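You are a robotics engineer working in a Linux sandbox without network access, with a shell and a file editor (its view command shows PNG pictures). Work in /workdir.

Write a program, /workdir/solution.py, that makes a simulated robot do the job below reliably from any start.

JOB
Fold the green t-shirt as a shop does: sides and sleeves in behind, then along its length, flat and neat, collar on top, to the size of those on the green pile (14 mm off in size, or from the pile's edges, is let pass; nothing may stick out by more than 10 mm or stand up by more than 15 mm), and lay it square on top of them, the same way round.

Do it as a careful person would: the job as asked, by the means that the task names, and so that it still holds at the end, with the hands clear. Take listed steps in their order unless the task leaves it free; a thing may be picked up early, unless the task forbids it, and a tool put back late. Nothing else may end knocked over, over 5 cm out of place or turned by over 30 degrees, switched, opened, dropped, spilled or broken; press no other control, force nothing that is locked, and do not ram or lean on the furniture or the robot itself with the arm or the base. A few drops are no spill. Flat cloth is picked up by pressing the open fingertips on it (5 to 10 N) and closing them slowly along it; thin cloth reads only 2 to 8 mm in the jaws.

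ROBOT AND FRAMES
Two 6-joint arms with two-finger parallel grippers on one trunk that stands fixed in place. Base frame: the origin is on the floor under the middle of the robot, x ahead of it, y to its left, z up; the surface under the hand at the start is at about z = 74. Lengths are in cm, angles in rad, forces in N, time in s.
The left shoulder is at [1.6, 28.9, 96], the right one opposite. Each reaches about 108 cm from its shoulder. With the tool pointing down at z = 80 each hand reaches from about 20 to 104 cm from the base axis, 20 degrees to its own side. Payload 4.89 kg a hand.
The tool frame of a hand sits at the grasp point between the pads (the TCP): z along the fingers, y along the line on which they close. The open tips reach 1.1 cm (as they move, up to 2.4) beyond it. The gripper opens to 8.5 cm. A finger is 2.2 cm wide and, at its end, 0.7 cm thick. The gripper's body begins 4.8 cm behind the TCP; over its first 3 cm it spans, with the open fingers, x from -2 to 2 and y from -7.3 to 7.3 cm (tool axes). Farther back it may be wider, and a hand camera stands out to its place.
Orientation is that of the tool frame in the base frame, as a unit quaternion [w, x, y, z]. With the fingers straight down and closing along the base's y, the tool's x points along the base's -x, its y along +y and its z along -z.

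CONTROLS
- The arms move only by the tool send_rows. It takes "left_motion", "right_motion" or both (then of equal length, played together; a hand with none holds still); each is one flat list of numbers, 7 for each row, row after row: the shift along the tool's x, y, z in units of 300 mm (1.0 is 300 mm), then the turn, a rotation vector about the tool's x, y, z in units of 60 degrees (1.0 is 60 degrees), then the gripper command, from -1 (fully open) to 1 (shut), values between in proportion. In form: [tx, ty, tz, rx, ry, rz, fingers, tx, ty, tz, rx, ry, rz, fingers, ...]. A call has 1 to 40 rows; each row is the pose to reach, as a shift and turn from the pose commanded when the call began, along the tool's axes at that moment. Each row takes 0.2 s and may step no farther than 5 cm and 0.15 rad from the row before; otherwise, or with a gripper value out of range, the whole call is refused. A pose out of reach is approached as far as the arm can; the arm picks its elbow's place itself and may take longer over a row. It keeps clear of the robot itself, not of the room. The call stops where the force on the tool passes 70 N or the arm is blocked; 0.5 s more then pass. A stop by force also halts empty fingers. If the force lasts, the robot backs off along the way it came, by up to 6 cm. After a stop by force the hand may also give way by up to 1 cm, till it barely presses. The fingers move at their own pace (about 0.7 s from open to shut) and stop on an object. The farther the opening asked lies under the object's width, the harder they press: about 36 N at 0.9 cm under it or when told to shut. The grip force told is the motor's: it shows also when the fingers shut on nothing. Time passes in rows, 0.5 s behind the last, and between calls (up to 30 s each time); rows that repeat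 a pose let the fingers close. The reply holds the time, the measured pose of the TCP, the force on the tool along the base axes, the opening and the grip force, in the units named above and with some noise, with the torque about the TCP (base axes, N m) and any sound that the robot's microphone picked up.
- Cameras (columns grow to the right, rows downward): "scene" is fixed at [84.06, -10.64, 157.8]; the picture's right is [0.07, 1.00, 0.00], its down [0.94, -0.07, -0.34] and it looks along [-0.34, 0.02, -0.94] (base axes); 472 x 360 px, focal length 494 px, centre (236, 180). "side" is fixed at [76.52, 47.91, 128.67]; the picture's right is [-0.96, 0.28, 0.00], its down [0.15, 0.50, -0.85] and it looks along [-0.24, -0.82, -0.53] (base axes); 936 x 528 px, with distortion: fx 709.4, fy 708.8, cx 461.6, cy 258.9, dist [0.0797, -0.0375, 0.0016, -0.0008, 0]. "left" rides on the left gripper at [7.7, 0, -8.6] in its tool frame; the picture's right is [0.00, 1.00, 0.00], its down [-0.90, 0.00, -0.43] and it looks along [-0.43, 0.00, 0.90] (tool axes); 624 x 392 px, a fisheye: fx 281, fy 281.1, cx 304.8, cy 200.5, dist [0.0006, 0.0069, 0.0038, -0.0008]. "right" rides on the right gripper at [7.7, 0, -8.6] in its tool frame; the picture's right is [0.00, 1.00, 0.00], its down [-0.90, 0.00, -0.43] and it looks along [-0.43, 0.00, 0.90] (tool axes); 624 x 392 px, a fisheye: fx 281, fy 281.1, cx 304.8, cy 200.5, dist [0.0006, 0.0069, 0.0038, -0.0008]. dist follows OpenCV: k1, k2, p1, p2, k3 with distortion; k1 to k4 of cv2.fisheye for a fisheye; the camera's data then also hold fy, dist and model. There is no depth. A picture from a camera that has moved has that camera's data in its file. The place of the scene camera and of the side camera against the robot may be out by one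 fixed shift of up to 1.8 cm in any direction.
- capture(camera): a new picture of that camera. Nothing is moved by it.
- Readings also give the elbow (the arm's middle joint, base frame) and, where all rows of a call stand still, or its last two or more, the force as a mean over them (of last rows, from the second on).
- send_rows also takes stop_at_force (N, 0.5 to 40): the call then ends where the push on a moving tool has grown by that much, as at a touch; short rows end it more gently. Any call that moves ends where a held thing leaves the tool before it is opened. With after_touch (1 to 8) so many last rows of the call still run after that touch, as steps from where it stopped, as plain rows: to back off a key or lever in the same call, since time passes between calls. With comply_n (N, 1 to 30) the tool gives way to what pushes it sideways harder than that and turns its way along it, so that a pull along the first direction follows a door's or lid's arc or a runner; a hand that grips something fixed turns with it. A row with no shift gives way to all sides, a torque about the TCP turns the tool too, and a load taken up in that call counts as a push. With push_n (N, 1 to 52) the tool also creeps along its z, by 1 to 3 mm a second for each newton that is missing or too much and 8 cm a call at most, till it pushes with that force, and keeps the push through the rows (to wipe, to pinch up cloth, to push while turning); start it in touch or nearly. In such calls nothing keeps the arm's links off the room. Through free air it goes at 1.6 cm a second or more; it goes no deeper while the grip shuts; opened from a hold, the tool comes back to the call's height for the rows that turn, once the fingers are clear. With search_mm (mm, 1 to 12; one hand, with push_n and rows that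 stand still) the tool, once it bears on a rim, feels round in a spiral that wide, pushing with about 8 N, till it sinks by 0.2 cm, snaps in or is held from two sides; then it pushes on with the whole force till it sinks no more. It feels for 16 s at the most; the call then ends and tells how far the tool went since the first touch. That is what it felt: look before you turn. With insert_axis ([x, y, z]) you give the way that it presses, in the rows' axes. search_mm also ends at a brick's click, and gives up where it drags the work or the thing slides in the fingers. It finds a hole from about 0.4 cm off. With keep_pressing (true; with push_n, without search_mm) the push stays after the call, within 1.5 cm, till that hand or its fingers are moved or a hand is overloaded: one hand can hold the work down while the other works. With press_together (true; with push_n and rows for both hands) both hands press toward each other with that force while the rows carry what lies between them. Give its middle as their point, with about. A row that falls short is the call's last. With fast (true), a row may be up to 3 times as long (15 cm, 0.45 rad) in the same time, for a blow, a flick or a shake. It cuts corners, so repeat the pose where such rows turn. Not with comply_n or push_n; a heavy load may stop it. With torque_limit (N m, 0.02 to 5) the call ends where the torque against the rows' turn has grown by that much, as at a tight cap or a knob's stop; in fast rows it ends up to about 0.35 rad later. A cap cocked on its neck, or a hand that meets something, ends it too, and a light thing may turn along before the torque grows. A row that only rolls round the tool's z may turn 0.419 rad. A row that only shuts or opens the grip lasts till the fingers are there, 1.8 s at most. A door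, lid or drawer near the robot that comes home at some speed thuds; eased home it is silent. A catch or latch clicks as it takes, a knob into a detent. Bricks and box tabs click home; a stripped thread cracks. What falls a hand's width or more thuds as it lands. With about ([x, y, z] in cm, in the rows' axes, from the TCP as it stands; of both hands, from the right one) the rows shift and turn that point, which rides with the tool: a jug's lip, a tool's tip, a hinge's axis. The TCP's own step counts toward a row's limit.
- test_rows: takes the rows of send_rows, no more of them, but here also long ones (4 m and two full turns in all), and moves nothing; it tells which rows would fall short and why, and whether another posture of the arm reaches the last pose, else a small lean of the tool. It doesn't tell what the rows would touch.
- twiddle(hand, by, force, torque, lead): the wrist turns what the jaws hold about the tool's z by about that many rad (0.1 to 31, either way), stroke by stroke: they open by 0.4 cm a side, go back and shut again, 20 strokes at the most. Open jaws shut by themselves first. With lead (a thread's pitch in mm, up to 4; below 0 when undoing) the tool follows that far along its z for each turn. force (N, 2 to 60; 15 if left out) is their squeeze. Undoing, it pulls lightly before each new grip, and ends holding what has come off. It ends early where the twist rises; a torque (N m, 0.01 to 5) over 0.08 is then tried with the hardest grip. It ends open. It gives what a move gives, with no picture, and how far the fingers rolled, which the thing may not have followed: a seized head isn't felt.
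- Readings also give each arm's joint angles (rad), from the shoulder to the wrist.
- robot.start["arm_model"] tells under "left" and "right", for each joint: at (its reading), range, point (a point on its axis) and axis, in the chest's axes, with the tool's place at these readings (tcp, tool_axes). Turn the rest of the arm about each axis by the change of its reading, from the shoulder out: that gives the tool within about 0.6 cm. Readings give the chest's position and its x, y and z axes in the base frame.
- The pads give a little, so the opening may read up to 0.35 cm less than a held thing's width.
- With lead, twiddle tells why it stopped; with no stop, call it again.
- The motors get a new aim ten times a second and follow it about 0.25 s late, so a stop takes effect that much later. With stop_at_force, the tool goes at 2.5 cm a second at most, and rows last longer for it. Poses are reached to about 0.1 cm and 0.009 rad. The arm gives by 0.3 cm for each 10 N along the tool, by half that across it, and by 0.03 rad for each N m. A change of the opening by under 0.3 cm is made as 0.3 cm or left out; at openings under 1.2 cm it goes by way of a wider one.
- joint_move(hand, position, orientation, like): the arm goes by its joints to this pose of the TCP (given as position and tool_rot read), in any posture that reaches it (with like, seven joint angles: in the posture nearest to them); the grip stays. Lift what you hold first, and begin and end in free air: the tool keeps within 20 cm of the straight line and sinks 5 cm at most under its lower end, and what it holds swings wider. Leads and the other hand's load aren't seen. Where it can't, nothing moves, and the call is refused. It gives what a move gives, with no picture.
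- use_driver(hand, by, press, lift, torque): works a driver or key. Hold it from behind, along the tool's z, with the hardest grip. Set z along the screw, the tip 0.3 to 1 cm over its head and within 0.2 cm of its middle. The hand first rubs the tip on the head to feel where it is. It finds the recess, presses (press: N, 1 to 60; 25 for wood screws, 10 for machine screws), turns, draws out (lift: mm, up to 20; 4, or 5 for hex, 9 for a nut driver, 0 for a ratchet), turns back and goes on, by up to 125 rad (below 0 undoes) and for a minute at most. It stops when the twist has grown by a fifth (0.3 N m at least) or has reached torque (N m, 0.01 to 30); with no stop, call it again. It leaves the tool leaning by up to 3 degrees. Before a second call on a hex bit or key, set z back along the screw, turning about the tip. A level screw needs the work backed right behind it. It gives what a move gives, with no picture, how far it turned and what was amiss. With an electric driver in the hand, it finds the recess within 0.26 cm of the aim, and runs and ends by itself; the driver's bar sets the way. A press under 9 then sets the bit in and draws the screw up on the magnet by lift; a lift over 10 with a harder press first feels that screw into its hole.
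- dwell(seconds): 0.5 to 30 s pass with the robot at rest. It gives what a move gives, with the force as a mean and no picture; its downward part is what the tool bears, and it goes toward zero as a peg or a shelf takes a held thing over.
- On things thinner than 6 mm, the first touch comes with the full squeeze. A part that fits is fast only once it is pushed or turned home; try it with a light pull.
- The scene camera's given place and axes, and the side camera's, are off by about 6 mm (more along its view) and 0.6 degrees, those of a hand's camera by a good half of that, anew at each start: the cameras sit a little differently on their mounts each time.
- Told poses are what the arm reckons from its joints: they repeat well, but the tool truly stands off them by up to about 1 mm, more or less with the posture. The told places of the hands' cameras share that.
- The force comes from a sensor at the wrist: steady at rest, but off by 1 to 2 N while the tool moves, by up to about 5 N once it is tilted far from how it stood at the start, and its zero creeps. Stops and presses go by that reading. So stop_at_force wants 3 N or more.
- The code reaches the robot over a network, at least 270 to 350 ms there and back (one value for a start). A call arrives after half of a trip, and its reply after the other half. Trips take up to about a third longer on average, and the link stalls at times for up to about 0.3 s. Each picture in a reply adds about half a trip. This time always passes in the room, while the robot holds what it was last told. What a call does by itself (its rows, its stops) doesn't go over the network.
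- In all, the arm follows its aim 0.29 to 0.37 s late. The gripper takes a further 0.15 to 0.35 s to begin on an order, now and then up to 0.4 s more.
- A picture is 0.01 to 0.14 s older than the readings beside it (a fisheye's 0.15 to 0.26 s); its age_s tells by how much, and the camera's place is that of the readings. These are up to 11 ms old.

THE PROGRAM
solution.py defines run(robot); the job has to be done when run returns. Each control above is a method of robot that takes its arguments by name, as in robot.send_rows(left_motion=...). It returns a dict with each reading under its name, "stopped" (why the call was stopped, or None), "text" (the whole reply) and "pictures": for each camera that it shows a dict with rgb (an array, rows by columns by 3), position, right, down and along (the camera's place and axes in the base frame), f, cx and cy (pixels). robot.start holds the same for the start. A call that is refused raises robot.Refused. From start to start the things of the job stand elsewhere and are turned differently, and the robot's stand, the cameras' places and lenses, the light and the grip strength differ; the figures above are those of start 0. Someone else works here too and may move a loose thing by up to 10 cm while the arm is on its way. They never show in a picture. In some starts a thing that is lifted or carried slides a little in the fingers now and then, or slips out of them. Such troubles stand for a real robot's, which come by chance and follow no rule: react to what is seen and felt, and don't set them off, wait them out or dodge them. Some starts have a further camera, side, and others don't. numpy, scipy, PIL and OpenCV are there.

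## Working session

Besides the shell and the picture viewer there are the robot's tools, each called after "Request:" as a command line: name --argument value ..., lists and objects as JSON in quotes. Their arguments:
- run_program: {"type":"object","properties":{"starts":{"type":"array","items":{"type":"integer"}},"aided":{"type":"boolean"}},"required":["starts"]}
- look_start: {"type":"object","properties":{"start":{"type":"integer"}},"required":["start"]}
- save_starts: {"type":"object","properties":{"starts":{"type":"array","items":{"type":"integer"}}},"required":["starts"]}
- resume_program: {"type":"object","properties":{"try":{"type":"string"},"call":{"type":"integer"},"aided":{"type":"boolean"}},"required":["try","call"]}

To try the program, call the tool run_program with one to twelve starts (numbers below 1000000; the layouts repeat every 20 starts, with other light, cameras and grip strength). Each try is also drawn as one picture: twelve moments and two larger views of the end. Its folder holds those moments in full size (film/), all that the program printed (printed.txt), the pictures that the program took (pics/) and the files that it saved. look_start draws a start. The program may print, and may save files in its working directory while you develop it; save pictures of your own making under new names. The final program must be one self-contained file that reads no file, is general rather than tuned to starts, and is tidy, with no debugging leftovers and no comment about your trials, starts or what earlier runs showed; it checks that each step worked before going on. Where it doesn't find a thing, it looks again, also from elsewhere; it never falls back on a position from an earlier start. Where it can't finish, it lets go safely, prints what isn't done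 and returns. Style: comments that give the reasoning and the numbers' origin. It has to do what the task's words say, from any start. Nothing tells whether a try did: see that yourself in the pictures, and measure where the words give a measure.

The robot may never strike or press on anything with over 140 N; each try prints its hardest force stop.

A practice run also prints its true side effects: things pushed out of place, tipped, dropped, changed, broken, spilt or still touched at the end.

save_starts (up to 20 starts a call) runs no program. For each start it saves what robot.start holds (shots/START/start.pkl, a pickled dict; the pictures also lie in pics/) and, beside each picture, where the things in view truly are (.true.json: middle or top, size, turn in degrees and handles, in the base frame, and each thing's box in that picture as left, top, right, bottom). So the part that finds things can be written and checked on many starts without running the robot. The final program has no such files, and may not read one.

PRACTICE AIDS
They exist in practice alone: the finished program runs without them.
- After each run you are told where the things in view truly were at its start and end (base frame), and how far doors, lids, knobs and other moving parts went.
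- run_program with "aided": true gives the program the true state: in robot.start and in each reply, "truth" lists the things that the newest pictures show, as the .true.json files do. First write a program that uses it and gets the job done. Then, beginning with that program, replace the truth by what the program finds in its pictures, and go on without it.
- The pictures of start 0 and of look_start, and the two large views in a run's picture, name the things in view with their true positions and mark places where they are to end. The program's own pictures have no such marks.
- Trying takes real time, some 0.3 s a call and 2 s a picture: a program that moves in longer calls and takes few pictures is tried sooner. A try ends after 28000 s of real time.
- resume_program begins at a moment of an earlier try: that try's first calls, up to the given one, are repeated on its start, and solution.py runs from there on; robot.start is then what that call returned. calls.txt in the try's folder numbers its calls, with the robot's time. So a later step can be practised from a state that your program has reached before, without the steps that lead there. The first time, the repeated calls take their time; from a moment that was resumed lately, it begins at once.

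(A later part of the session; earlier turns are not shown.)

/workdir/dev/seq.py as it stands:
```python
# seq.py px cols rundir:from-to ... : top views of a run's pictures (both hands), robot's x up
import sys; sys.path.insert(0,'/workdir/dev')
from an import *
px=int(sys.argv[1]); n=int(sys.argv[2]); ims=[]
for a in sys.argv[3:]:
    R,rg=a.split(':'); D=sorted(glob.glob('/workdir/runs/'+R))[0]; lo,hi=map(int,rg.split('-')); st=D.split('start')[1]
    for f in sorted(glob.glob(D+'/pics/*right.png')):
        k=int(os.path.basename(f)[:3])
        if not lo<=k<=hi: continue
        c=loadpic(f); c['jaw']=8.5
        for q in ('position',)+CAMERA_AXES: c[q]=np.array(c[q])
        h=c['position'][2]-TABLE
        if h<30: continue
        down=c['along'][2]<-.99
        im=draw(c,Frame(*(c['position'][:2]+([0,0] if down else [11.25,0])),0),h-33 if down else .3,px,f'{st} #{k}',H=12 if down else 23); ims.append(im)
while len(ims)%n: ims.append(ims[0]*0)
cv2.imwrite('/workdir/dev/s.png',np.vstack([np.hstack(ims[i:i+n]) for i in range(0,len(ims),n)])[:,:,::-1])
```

Request:
run_program --starts '[160,162,163,164,166,168,170,172,173,175,178,180]'

```text
start 160: the program ran to its end; ended at 283 s after 141 calls; force stops 0; side effects: none; picture: runs/126_start160/film.png
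truly, at the start (base frame, cm): green t-shirt middle [75.5, -7.5, 74.2], its own corners (two of the hem, then the upper outer ends) [[56.2, 4.3, 74.2], [58.6, -22.5, 74.4], [86.1, -27.6, 74.3], [82.5, 14.1, 74.3]], the middle of its top edge [91.6, -6.1, 74.2], 100% lying open; folded green t-shirt middle [72.5, -46.5, 77.0], turned -114.0 degrees; folded green t-shirt middle [72.2, -46.4, 75.0], turned -117.0 degrees; duster middle [71.2, 28.0, 75.8], its own corners [[68.7, 39.2, 74.5], [70.5, 29.5, 74.1], [80.1, 19.5, 74.8], [65.1, 30.9, 74.3]], 25% lying open
truly, at the end (base frame, cm): green t-shirt middle [72.3, -46.0, 79.0], its own corners (two of the hem, then the upper outer ends) [[80.5, -46.7, 79.0], [77.9, -52.1, 79.0], [76.2, -43.4, 79.4], [73.6, -50.2, 79.1]], the middle of its top edge [79.5, -50.1, 78.8], 28% lying open; duster middle [71.2, 28.0, 75.8], its own corners [[68.7, 39.2, 74.5], [70.5, 29.5, 74.1], [80.1, 19.5, 74.8], [65.1, 30.9, 74.3]], 25% lying open; folded green t-shirt middle [72.5, -46.5, 77.0], turned -114.0 degrees; folded green t-shirt middle [72.2, -46.4, 75.0], turned -117.0 degrees
The shirt measures 17.7 x 15.5 cm; its edges lie -0.3 to +0.2 cm beyond the pile's.

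start 162: the program ran to its end; ended at 287 s after 140 calls; force stops 0; side effects: none; picture: runs/126_start162/film.png
truly, at the start (base frame, cm): green t-shirt middle [67.5, 0.4, 74.2], its own corners (two of the hem, then the upper outer ends) [[47.9, 11.9, 74.2], [50.8, -14.9, 74.4], [78.4, -19.4, 74.3], [74.0, 22.1, 74.3]], the middle of its top edge [83.5, 2.1, 74.2], 100% lying open; duster middle [61.2, 38.0, 75.8], its own corners [[58.7, 49.2, 74.5], [60.5, 39.5, 74.1], [70.2, 29.5, 74.8], [55.1, 40.9, 74.3]], 25% lying open; folded green t-shirt middle [48.6, -36.2, 77.0], turned -61.0 degrees; folded green t-shirt middle [48.1, -35.8, 75.0], turned -64.0 degrees
truly, at the end (base frame, cm): green t-shirt middle [48.1, -36.7, 79.0], its own corners (two of the hem, then the upper outer ends) [[52.9, -31.0, 79.0], [55.6, -36.4, 79.0], [47.9, -32.0, 79.5], [53.0, -38.4, 79.0]], the middle of its top edge [56.2, -32.5, 78.2], 30% lying open; folded green t-shirt middle [48.6, -36.2, 77.0], turned -61.0 degrees; folded green t-shirt middle [48.1, -35.8, 75.0], turned -64.0 degrees; duster middle [61.2, 38.0, 75.8], its own corners [[58.7, 49.2, 74.5], [60.5, 39.5, 74.1], [70.2, 29.5, 74.8], [55.1, 40.9, 74.3]], 25% lying open
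The shirt measures 18.2 x 15.6 cm; its edges lie -0.3 to +0.2 cm beyond the pile's.

start 163: the program ran to its end; ended at 284 s after 140 calls; force stops 0; side effects: none; picture: runs/126_start163/film.png
truly, at the start (base frame, cm): green t-shirt middle [67.7, 3.4, 74.2], its own corners (two of the hem, then the upper outer ends) [[49.3, 16.7, 74.2], [49.6, -10.3, 74.4], [76.7, -17.4, 74.3], [76.2, 24.4, 74.3]], the middle of its top edge [83.7, 3.6, 74.2], 100% lying open; folded green t-shirt middle [45.8, -27.3, 77.0], turned -73.0 degrees; folded green t-shirt middle [45.4, -26.5, 75.0], turned -75.0 degrees; duster middle [61.2, 38.1, 75.8], its own corners [[58.7, 49.2, 74.5], [60.5, 39.6, 74.1], [70.1, 29.6, 74.8], [55.1, 40.9, 74.3]], 25% lying open
truly, at the end (base frame, cm): green t-shirt middle [44.7, -27.6, 79.0], its own corners (two of the hem, then the upper outer ends) [[50.3, -23.4, 78.9], [52.0, -29.1, 78.9], [45.6, -22.7, 79.5], [49.2, -30.0, 78.9]], the middle of its top edge [53.7, -25.3, 78.2], 30% lying open; folded green t-shirt middle [45.8, -27.3, 77.0], turned -73.0 degrees; folded green t-shirt middle [45.4, -26.5, 75.0], turned -75.0 degrees; duster middle [61.2, 38.1, 75.8], its own corners [[58.7, 49.2, 74.5], [60.5, 39.6, 74.1], [70.1, 29.6, 74.8], [55.1, 40.9, 74.3]], 25% lying open
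The shirt measures 18.5 x 15.6 cm; its edges lie -0.3 to +0.7 cm beyond the pile's.

start 164: the program ran to its end; ended at 338 s after 160 calls; force stops 0; side effects: none; picture: runs/126_start164/film.png
truly, at the start (base frame, cm): green t-shirt middle [67.1, 0.3, 74.2], its own corners (two of the hem, then the upper outer ends) [[51.9, 17.1, 74.2], [46.7, -9.3, 74.4], [71.7, -21.9, 74.3], [79.8, 19.1, 74.3]], the middle of its top edge [82.9, -2.8, 74.2], 100% lying open; folded green t-shirt middle [57.0, -31.3, 77.0], turned -115.0 degrees; folded green t-shirt middle [56.7, -31.2, 75.0], turned -118.0 degrees; duster middle [61.2, 38.0, 75.8], its own corners [[58.7, 49.2, 74.5], [60.5, 39.5, 74.1], [70.2, 29.5, 74.8], [55.1, 40.9, 74.3]], 25% lying open
truly, at the end (base frame, cm): green t-shirt middle [56.5, -30.8, 79.0], its own corners (two of the hem, then the upper outer ends) [[65.0, -31.0, 78.9], [61.2, -37.2, 78.9], [58.4, -28.8, 79.4], [57.9, -35.8, 78.9]], the middle of its top edge [64.0, -34.7, 78.5], 29% lying open; folded green t-shirt middle [57.0, -31.3, 77.0], turned -115.0 degrees; folded green t-shirt middle [56.7, -31.2, 75.0], turned -118.0 degrees; duster middle [61.2, 38.0, 75.8], its own corners [[58.7, 49.2, 74.5], [60.5, 39.5, 74.1], [70.2, 29.5, 74.8], [55.1, 40.9, 74.3]], 25% lying open
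The shirt measures 17.6 x 16.3 cm; its edges lie -0.3 to +0.1 cm beyond the pile's.

start 166: the program ran to its end; ended at 278 s after 140 calls; force stops 0; side effects: none; picture: runs/126_start166/film.png
truly, at the start (base frame, cm): green t-shirt middle [66.8, -2.0, 74.2], its own corners (two of the hem, then the upper outer ends) [[49.2, 12.2, 74.2], [48.0, -14.7, 74.4], [74.6, -23.3, 74.3], [76.4, 18.5, 74.3]], the middle of its top edge [82.8, -2.8, 74.2], 100% lying open; folded green t-shirt middle [50.6, -34.6, 77.0], turned -58.0 degrees; folded green t-shirt middle [50.1, -34.4, 75.0], turned -61.0 degrees; duster middle [61.2, 38.0, 75.8], its own corners [[58.7, 49.2, 74.5], [60.5, 39.5, 74.1], [70.2, 29.5, 74.8], [55.1, 40.9, 74.3]], 25% lying open
truly, at the end (base frame, cm): green t-shirt middle [50.1, -35.5, 79.0], its own corners (two of the hem, then the upper outer ends) [[54.9, -29.3, 79.0], [58.0, -34.7, 79.0], [49.9, -30.7, 79.5], [54.6, -36.8, 79.1]], the middle of its top edge [57.7, -31.0, 78.2], 30% lying open; folded green t-shirt middle [50.7, -34.6, 77.0], turned -58.0 degrees; folded green t-shirt middle [50.1, -34.4, 75.0], turned -61.0 degrees; duster middle [61.2, 38.0, 75.8], its own corners [[58.7, 49.2, 74.5], [60.5, 39.5, 74.1], [70.2, 29.5, 74.8], [55.1, 40.9, 74.3]], 25% lying open
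The shirt measures 18.0 x 15.9 cm; its edges lie -0.6 to +0.4 cm beyond the pile's.

start 168: the program ran to its end; ended at 290 s after 140 calls; force stops 0; side effects: none; picture: runs/126_start168/film.png
truly, at the start (base frame, cm): green t-shirt middle [65.2, 2.0, 74.2], its own corners (two of the hem, then the upper outer ends) [[47.4, 16.1, 74.2], [46.5, -10.8, 74.4], [73.2, -19.2, 74.3], [74.7, 22.5, 74.3]], the middle of its top edge [81.2, 1.4, 74.2], 100% lying open; folded green t-shirt middle [70.0, -33.9, 77.0], turned -58.0 degrees; duster middle [61.2, 38.0, 75.8], its own corners [[58.7, 49.2, 74.5], [60.5, 39.5, 74.1], [70.2, 29.5, 74.8], [55.1, 40.9, 74.3]], 25% lying open; folded green t-shirt middle [69.4, -33.8, 75.0], turned -61.0 degrees
truly, at the end (base frame, cm): green t-shirt middle [68.9, -33.7, 79.0], its own corners (two of the hem, then the upper outer ends) [[73.2, -27.6, 79.0], [76.3, -33.0, 78.9], [68.6, -28.9, 79.4], [73.9, -35.0, 79.0]], the middle of its top edge [76.9, -29.3, 78.2], 30% lying open; duster middle [61.2, 38.0, 75.8], its own corners [[58.7, 49.2, 74.5], [60.5, 39.5, 74.1], [70.2, 29.5, 74.8], [55.1, 40.9, 74.3]], 25% lying open; folded green t-shirt middle [70.0, -33.9, 77.0], turned -58.0 degrees; folded green t-shirt middle [69.4, -33.8, 75.0], turned -61.0 degrees
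The shirt measures 18.3 x 15.7 cm; its edges lie -0.8 to +0.4 cm beyond the pile's.

start 170: the program ran to its end; ended at 277 s after 140 calls; force stops 0; side effects: none; picture: runs/126_start170/film.png
truly, at the start (base frame, cm): green t-shirt middle [58.3, -1.8, 74.2], its own corners (two of the hem, then the upper outer ends) [[39.4, 10.8, 74.2], [40.7, -16.1, 74.4], [68.0, -22.3, 74.3], [66.0, 19.5, 74.3]], the middle of its top edge [74.3, -1.0, 74.2], 100% lying open; folded green t-shirt middle [67.9, -34.1, 77.0], turned -85.0 degrees; folded green t-shirt middle [67.7, -33.6, 75.0], turned -88.0 degrees; duster middle [61.2, 38.0, 75.8], its own corners [[58.7, 49.2, 74.5], [60.5, 39.5, 74.1], [70.2, 29.5, 74.8], [55.1, 40.9, 74.3]], 25% lying open
truly, at the end (base frame, cm): green t-shirt middle [67.2, -34.6, 79.0], its own corners (two of the hem, then the upper outer ends) [[74.3, -31.3, 79.0], [74.2, -37.4, 79.0], [69.6, -30.4, 79.5], [70.9, -38.4, 79.0]], the middle of its top edge [76.0, -34.0, 78.2], 29% lying open; duster middle [61.2, 38.0, 75.8], its own corners [[58.7, 49.2, 74.5], [60.5, 39.5, 74.1], [70.2, 29.5, 74.8], [55.1, 40.9, 74.3]], 25% lying open; folded green t-shirt middle [67.9, -34.1, 77.0], turned -85.0 degrees; folded green t-shirt middle [67.7, -33.6, 75.0], turned -88.0 degrees
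The shirt measures 18.1 x 15.7 cm; its edges lie -0.7 to +0.3 cm beyond the pile's.

start 172: the program ran to its end; ended at 282 s after 140 calls; force stops 0; side effects: none; picture: runs/126_start172/film.png
truly, at the start (base frame, cm): green t-shirt middle [63.3, -2.5, 74.2], its own corners (two of the hem, then the upper outer ends) [[45.4, 11.4, 74.2], [44.8, -15.6, 74.4], [71.5, -23.6, 74.3], [72.5, 18.2, 74.3]], the middle of its top edge [79.3, -2.9, 74.2], 100% lying open; folded green t-shirt middle [55.4, -39.1, 77.0], turned -112.0 degrees; folded green t-shirt middle [55.1, -39.1, 75.0], turned -115.0 degrees; duster middle [61.2, 38.0, 75.8], its own corners [[58.7, 49.2, 74.5], [60.5, 39.5, 74.1], [70.2, 29.5, 74.8], [55.1, 40.9, 74.3]], 25% lying open
truly, at the end (base frame, cm): green t-shirt middle [55.0, -38.9, 79.0], its own corners (two of the hem, then the upper outer ends) [[63.2, -39.5, 79.0], [60.6, -44.8, 78.9], [58.3, -35.9, 79.4], [56.3, -43.9, 79.0]], the middle of its top edge [62.8, -42.3, 78.7], 29% lying open; folded green t-shirt middle [55.4, -39.1, 77.0], turned -112.0 degrees; folded green t-shirt middle [55.1, -39.1, 75.0], turned -115.0 degrees; duster middle [61.2, 38.0, 75.8], its own corners [[58.7, 49.2, 74.5], [60.5, 39.5, 74.1], [70.2, 29.5, 74.8], [55.1, 40.9, 74.3]], 25% lying open
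The shirt measures 17.7 x 15.6 cm; its edges lie -0.2 to +0.0 cm beyond the pile's.

start 173: the program ran to its end; ended at 277 s after 140 calls; force stops 0; side effects: none; picture: runs/126_start173/film.png
truly, at the start (base frame, cm): green t-shirt middle [72.9, -3.8, 74.2], its own corners (two of the hem, then the upper outer ends) [[53.3, 7.7, 74.2], [56.2, -19.1, 74.4], [83.8, -23.6, 74.3], [79.4, 17.9, 74.3]], the middle of its top edge [88.9, -2.1, 74.2], 100% lying open; folded green t-shirt middle [53.1, -33.1, 77.0], turned -86.0 degrees; folded green t-shirt middle [52.9, -32.7, 75.0], turned -89.0 degrees; duster middle [66.2, 33.0, 75.8], its own corners [[63.7, 44.2, 74.5], [65.5, 34.5, 74.1], [75.1, 24.5, 74.8], [60.1, 35.9, 74.3]], 25% lying open
truly, at the end (base frame, cm): green t-shirt middle [52.3, -32.5, 78.7], its own corners (two of the hem, then the upper outer ends) [[59.7, -26.2, 77.9], [59.5, -36.7, 78.9], [54.7, -28.8, 79.3], [56.5, -25.4, 77.5]], the middle of its top edge [61.2, -32.4, 78.2], 31% lying open; folded green t-shirt middle [52.8, -35.6, 77.0], turned -89.0 degrees; folded green t-shirt middle [52.9, -32.8, 75.0], turned -89.0 degrees; duster middle [66.2, 33.0, 75.8], its own corners [[63.7, 44.2, 74.5], [65.5, 34.5, 74.1], [75.1, 24.5, 74.8], [60.1, 35.9, 74.3]], 25% lying open
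The shirt measures 17.9 x 18.3 cm; its edges lie -0.4 to +1.7 cm beyond the pile's.
The shirt does not lie folded and square on the pile: it sticks out by 1.7 cm, and its size is off

start 175: the program ran to its end; ended at 283 s after 142 calls; force stops 0; side effects: none; picture: runs/126_start175/film.png
truly, at the start (base frame, cm): green t-shirt middle [65.4, 0.5, 74.2], its own corners (two of the hem, then the upper outer ends) [[45.6, 11.5, 74.2], [49.1, -15.2, 74.4], [76.8, -19.1, 74.3], [71.3, 22.4, 74.3]], the middle of its top edge [81.3, 2.6, 74.2], 100% lying open; folded green t-shirt middle [49.7, -36.9, 77.0], turned -65.0 degrees; folded green t-shirt middle [49.2, -36.2, 75.0], turned -68.0 degrees; duster middle [61.2, 38.0, 75.8], its own corners [[58.7, 49.2, 74.5], [60.5, 39.5, 74.1], [70.2, 29.5, 74.8], [55.1, 40.9, 74.3]], 25% lying open
truly, at the end (base frame, cm): green t-shirt middle [48.6, -37.0, 79.0], its own corners (two of the hem, then the upper outer ends) [[54.3, -31.2, 79.0], [56.8, -36.9, 78.9], [48.3, -32.2, 79.4], [53.3, -38.7, 78.9]], the middle of its top edge [57.0, -33.7, 78.4], 29% lying open; folded green t-shirt middle [49.7, -36.9, 77.0], turned -65.0 degrees; folded green t-shirt middle [49.2, -36.2, 75.0], turned -68.0 degrees; duster middle [61.2, 38.0, 75.8], its own corners [[58.7, 49.2, 74.5], [60.5, 39.5, 74.1], [70.2, 29.5, 74.8], [55.1, 40.9, 74.3]], 25% lying open
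The shirt measures 17.7 x 15.8 cm; its edges lie -0.5 to +0.2 cm beyond the pile's.

start 178: the program ran to its end; ended at 286 s after 140 calls; force stops 0; side effects: none; picture: runs/126_start178/film.png
truly, at the start (base frame, cm): green t-shirt middle [60.2, 0.8, 74.2], its own corners (two of the hem, then the upper outer ends) [[43.3, 16.0, 74.2], [40.8, -10.8, 74.4], [66.9, -20.8, 74.3], [70.9, 20.8, 74.3]], the middle of its top edge [76.2, -0.7, 74.2], 100% lying open; duster middle [61.2, 38.0, 75.8], its own corners [[58.7, 49.2, 74.5], [60.5, 39.5, 74.1], [70.2, 29.5, 74.8], [55.1, 40.9, 74.3]], 25% lying open; folded green t-shirt middle [59.4, -32.7, 77.0], turned -94.0 degrees; folded green t-shirt middle [59.1, -32.8, 75.0], turned -96.0 degrees
truly, at the end (base frame, cm): green t-shirt middle [59.0, -32.8, 79.0], its own corners (two of the hem, then the upper outer ends) [[66.6, -30.6, 79.0], [66.0, -36.7, 79.0], [61.4, -28.3, 79.4], [62.5, -36.8, 79.0]], the middle of its top edge [67.7, -33.7, 78.3], 29% lying open; folded green t-shirt middle [59.4, -32.7, 77.0], turned -94.0 degrees; folded green t-shirt middle [59.1, -32.8, 75.0], turned -96.0 degrees; duster middle [61.2, 38.0, 75.8], its own corners [[58.7, 49.2, 74.5], [60.5, 39.5, 74.1], [70.2, 29.5, 74.8], [55.1, 40.9, 74.3]], 25% lying open
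The shirt measures 17.9 x 15.6 cm; its edges lie -0.3 to +0.1 cm beyond the pile's.

start 180: the program ran to its end; ended at 283 s after 141 calls; force stops 0; side effects: none; picture: runs/126_start180/film.png
truly, at the start (base frame, cm): green t-shirt middle [75.6, -7.5, 74.2], its own corners (two of the hem, then the upper outer ends) [[56.2, 4.4, 74.2], [58.6, -22.4, 74.4], [86.1, -27.5, 74.3], [82.5, 14.1, 74.3]], the middle of its top edge [91.6, -6.1, 74.2], 100% lying open; duster middle [71.2, 28.1, 75.8], its own corners [[68.7, 39.2, 74.5], [70.5, 29.6, 74.1], [80.1, 19.6, 74.8], [65.1, 30.9, 74.3]], 25% lying open; folded green t-shirt middle [72.5, -46.5, 77.0], turned -114.0 degrees; folded green t-shirt middle [72.2, -46.4, 75.0], turned -117.0 degrees
truly, at the end (base frame, cm): green t-shirt middle [71.8, -46.1, 79.0], its own corners (two of the hem, then the upper outer ends) [[79.9, -46.8, 79.0], [76.4, -52.6, 78.9], [75.4, -42.8, 79.4], [73.6, -50.4, 78.9]], the middle of its top edge [79.7, -49.7, 78.5], 29% lying open; duster middle [71.2, 28.1, 75.8], its own corners [[68.7, 39.2, 74.5], [70.5, 29.6, 74.1], [80.1, 19.6, 74.8], [65.1, 30.9, 74.3]], 25% lying open; folded green t-shirt middle [72.5, -46.5, 77.0], turned -114.0 degrees; folded green t-shirt middle [72.2, -46.4, 75.0], turned -117.0 degrees
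The shirt measures 17.6 x 15.9 cm; its edges lie -0.5 to +0.2 cm beyond the pile's.
```

```bash
cd /workdir; cmp main.py solution.py; OMP_NUM_THREADS=1 python3 dev/an.py 126 230 8 ad | cut -c1-260; cp dev/s.png dev/s1.png; python3 dev/seq.py 280 5 '126_start173:20-400'; grep capture runs/126_start173/calls.txt | cut -d' ' -f1 | tr '\n' ' '; ls runs/126_start173/pics/*.png | xargs -n1 basename | sed 's/.png//' | tr '\n' ' '
```

```text
160 86:17.1x14.9(15.2)d0.2 | 117:17.7x15.4(16.0)d0.2 | pile err -0.1 -0.0 -0.5 | C+0.0 F-0.3 L-0.2 R-0.2 -3 | C+0.1 F-0.1 L-0.1 R-0.2 -3
162 86:17.5x15.2(15.2)d0.1 | 116:18.3x15.7(15.7)d0.1 | pile err +0.1 +0.1 -0.2 | C+0.1 F-0.1 L-0.3 R-0.2 +0 | C+0.2 F+0.1 L-0.2 R-0.2 -1
163 87:17.7x15.2(15.2)d0.0 | 116:18.4x15.7(15.8)d0.4 | pile err +0.1 +0.0 +0.5 | C+0.3 F-0.0 L-0.6 R+0.0 -1 | C-0.1 F+0.5 L-0.2 R-0.3 -1
164 98:16.9x15.3(15.5)d1.2 | 113:17.3x15.4(15.3)d0.1 | 141:17.7x15.9(15.9)d0.1 | pile err +0.2 -0.0 -0.1 | C-0.2 F-0.2 L-0.1 R-0.1 -1 | C-0.1 F-0.1 L+0.1 R-0.0 -1
166 86:17.4x15.4(15.3)d0.4 | 115:18.1x15.8(15.8)d0.2 | pile err +0.0 +0.0 -0.2 | C-0.1 F+0.1 L-0.6 R+0.4 -2 | C-0.2 F+0.3 L-0.6 R+0.3 -2
168 87:17.7x15.6(15.5)d0.6 | 116:18.3x15.9(16.0)d0.3 | pile err +0.0 +0.0 +0.0 | C+0.0 F-0.0 L-0.1 R-0.4 -1 | C+0.0 F+0.3 L+0.4 R-0.8 -1
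170 86:17.6x15.0(15.2)d0.2 | 115:18.2x15.5(15.9)d0.5 | pile err +0.0 +0.1 -0.1 | C-0.0 F+0.2 L-0.6 R+0.1 -1 | C-0.1 F+0.3 L-0.6 R+0.2 -2
172 87:17.5x15.3(15.5)d0.3 | 116:17.7x15.7(15.9)d0.4 | 120:17.7x16.3(16.2)d0.0 | C+0.0 F-0.4 L-0.1 R-0.1 -1 | C+0.0 F-0.2 L+0.0 R-0.1 -1
173 87:17.5x15.4(15.5)d0.0 | 116:17.8x15.8(16.2)d0.0 | pile err +0.1 +0.0 -0.1 | C-0.4 F-0.1 L+1.5 R+1.6 +4 | C-0.4 F+0.1 L+1.3 R+1.7 +3
175 87:17.6x15.9(15.8)d0.2 | 117:17.7x16.0(16.1)d0.4 | pile err -0.1 +0.1 +0.2 | C-0.3 F-0.1 L-0.6 R+0.2 -0 | C-0.6 F+0.3 L+0.2 R-0.5 +0
178 86:17.3x15.1(15.3)d0.5 | 116:17.9x15.7(16.0)d0.5 | pile err +0.1 -0.0 +0.6 | C-0.0 F-0.3 L-0.2 R+0.0 +1 | C+0.0 F-0.2 L-0.2 R+0.0 +0
180 86:17.4x14.9(14.9)d0.4 | 117:17.6x15.5(15.9)d0.4 | pile err +0.0 +0.0 -0.3 | C-0.3 F-0.1 L+0.1 R+0.0 -1 | C-0.4 F-0.1 L+0.2 R+0.1 -1
3 6 9 12 15 18 19 28 31 32 41 44 45 54 58 66 91 94 98 99 105 112 137 000_left 000_right 000_scene 000_side 004_right 007_right 011_right 015_right 019_right 023_left 024_right 037_right 041_left 042_right 054_right 058_right 059_left 071_right 076_left 087_right 116_right 119_right 124_right 125_left 132_right 140_right 168_right 
```

View /workdir/dev/s1.png

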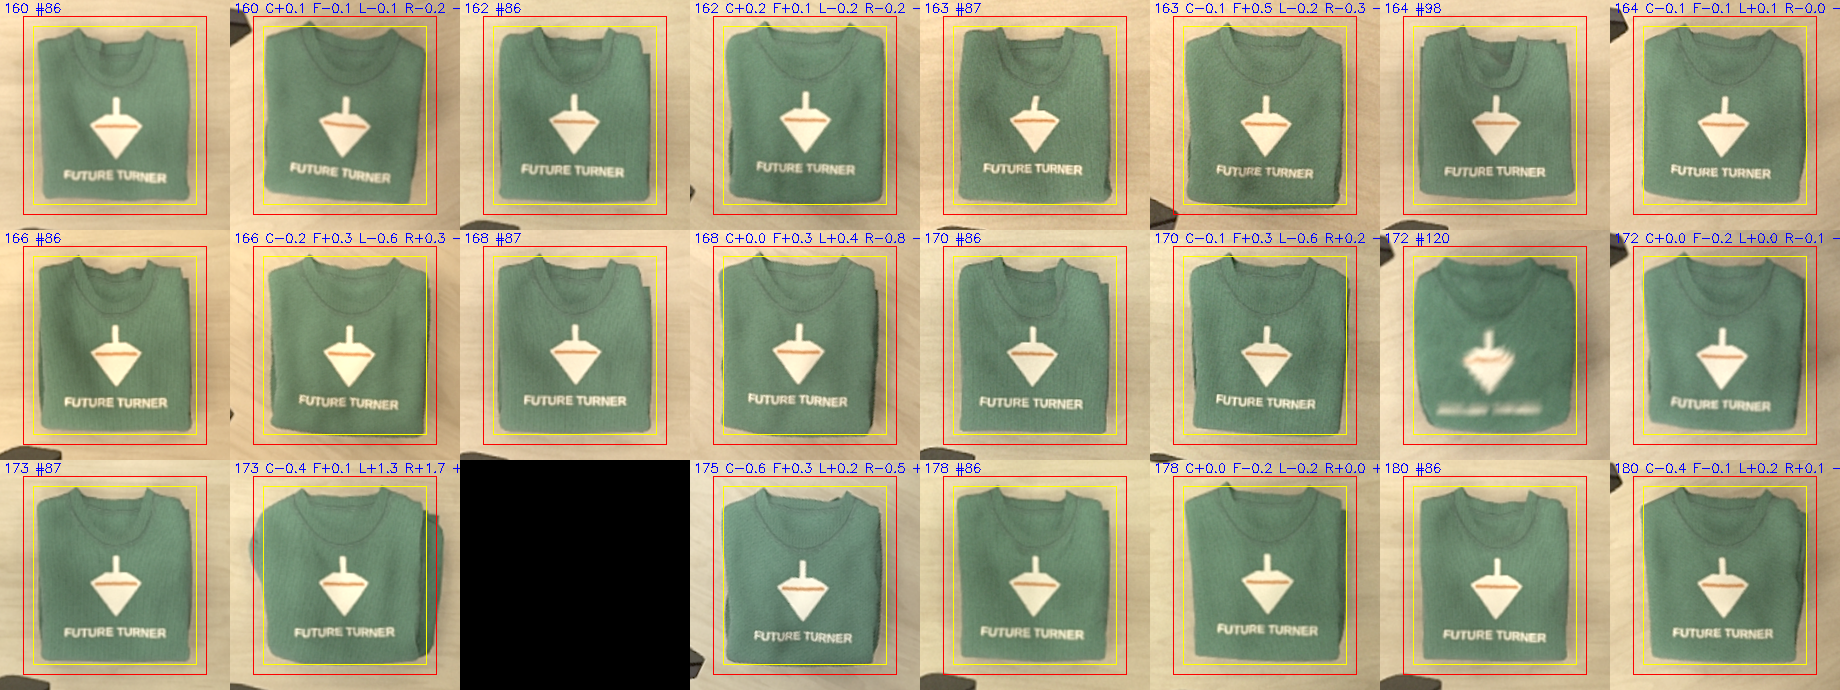

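View /workdir/dev/s.png

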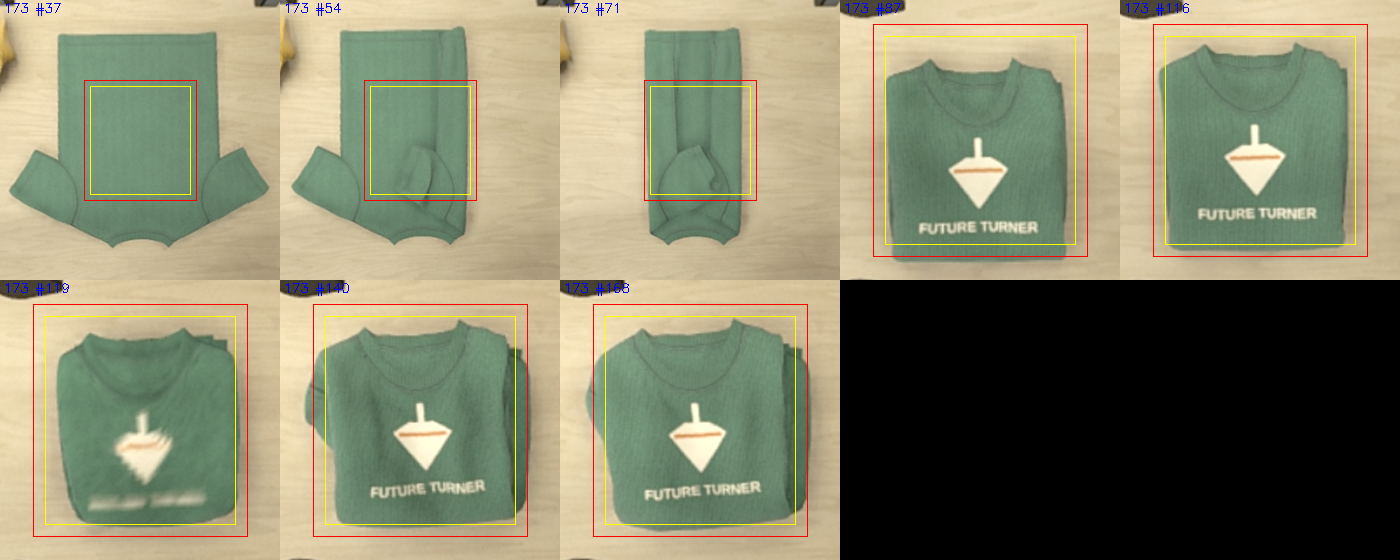

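```bash
cd /workdir && cmp dev/main_126.py solution.py && echo same && wc solution.py && ls
```

```text
same
 1037  7307 53617 solution.py
__pycache__
core.py
dev
main.py
pics
runs
shots
solution.py
start0
```

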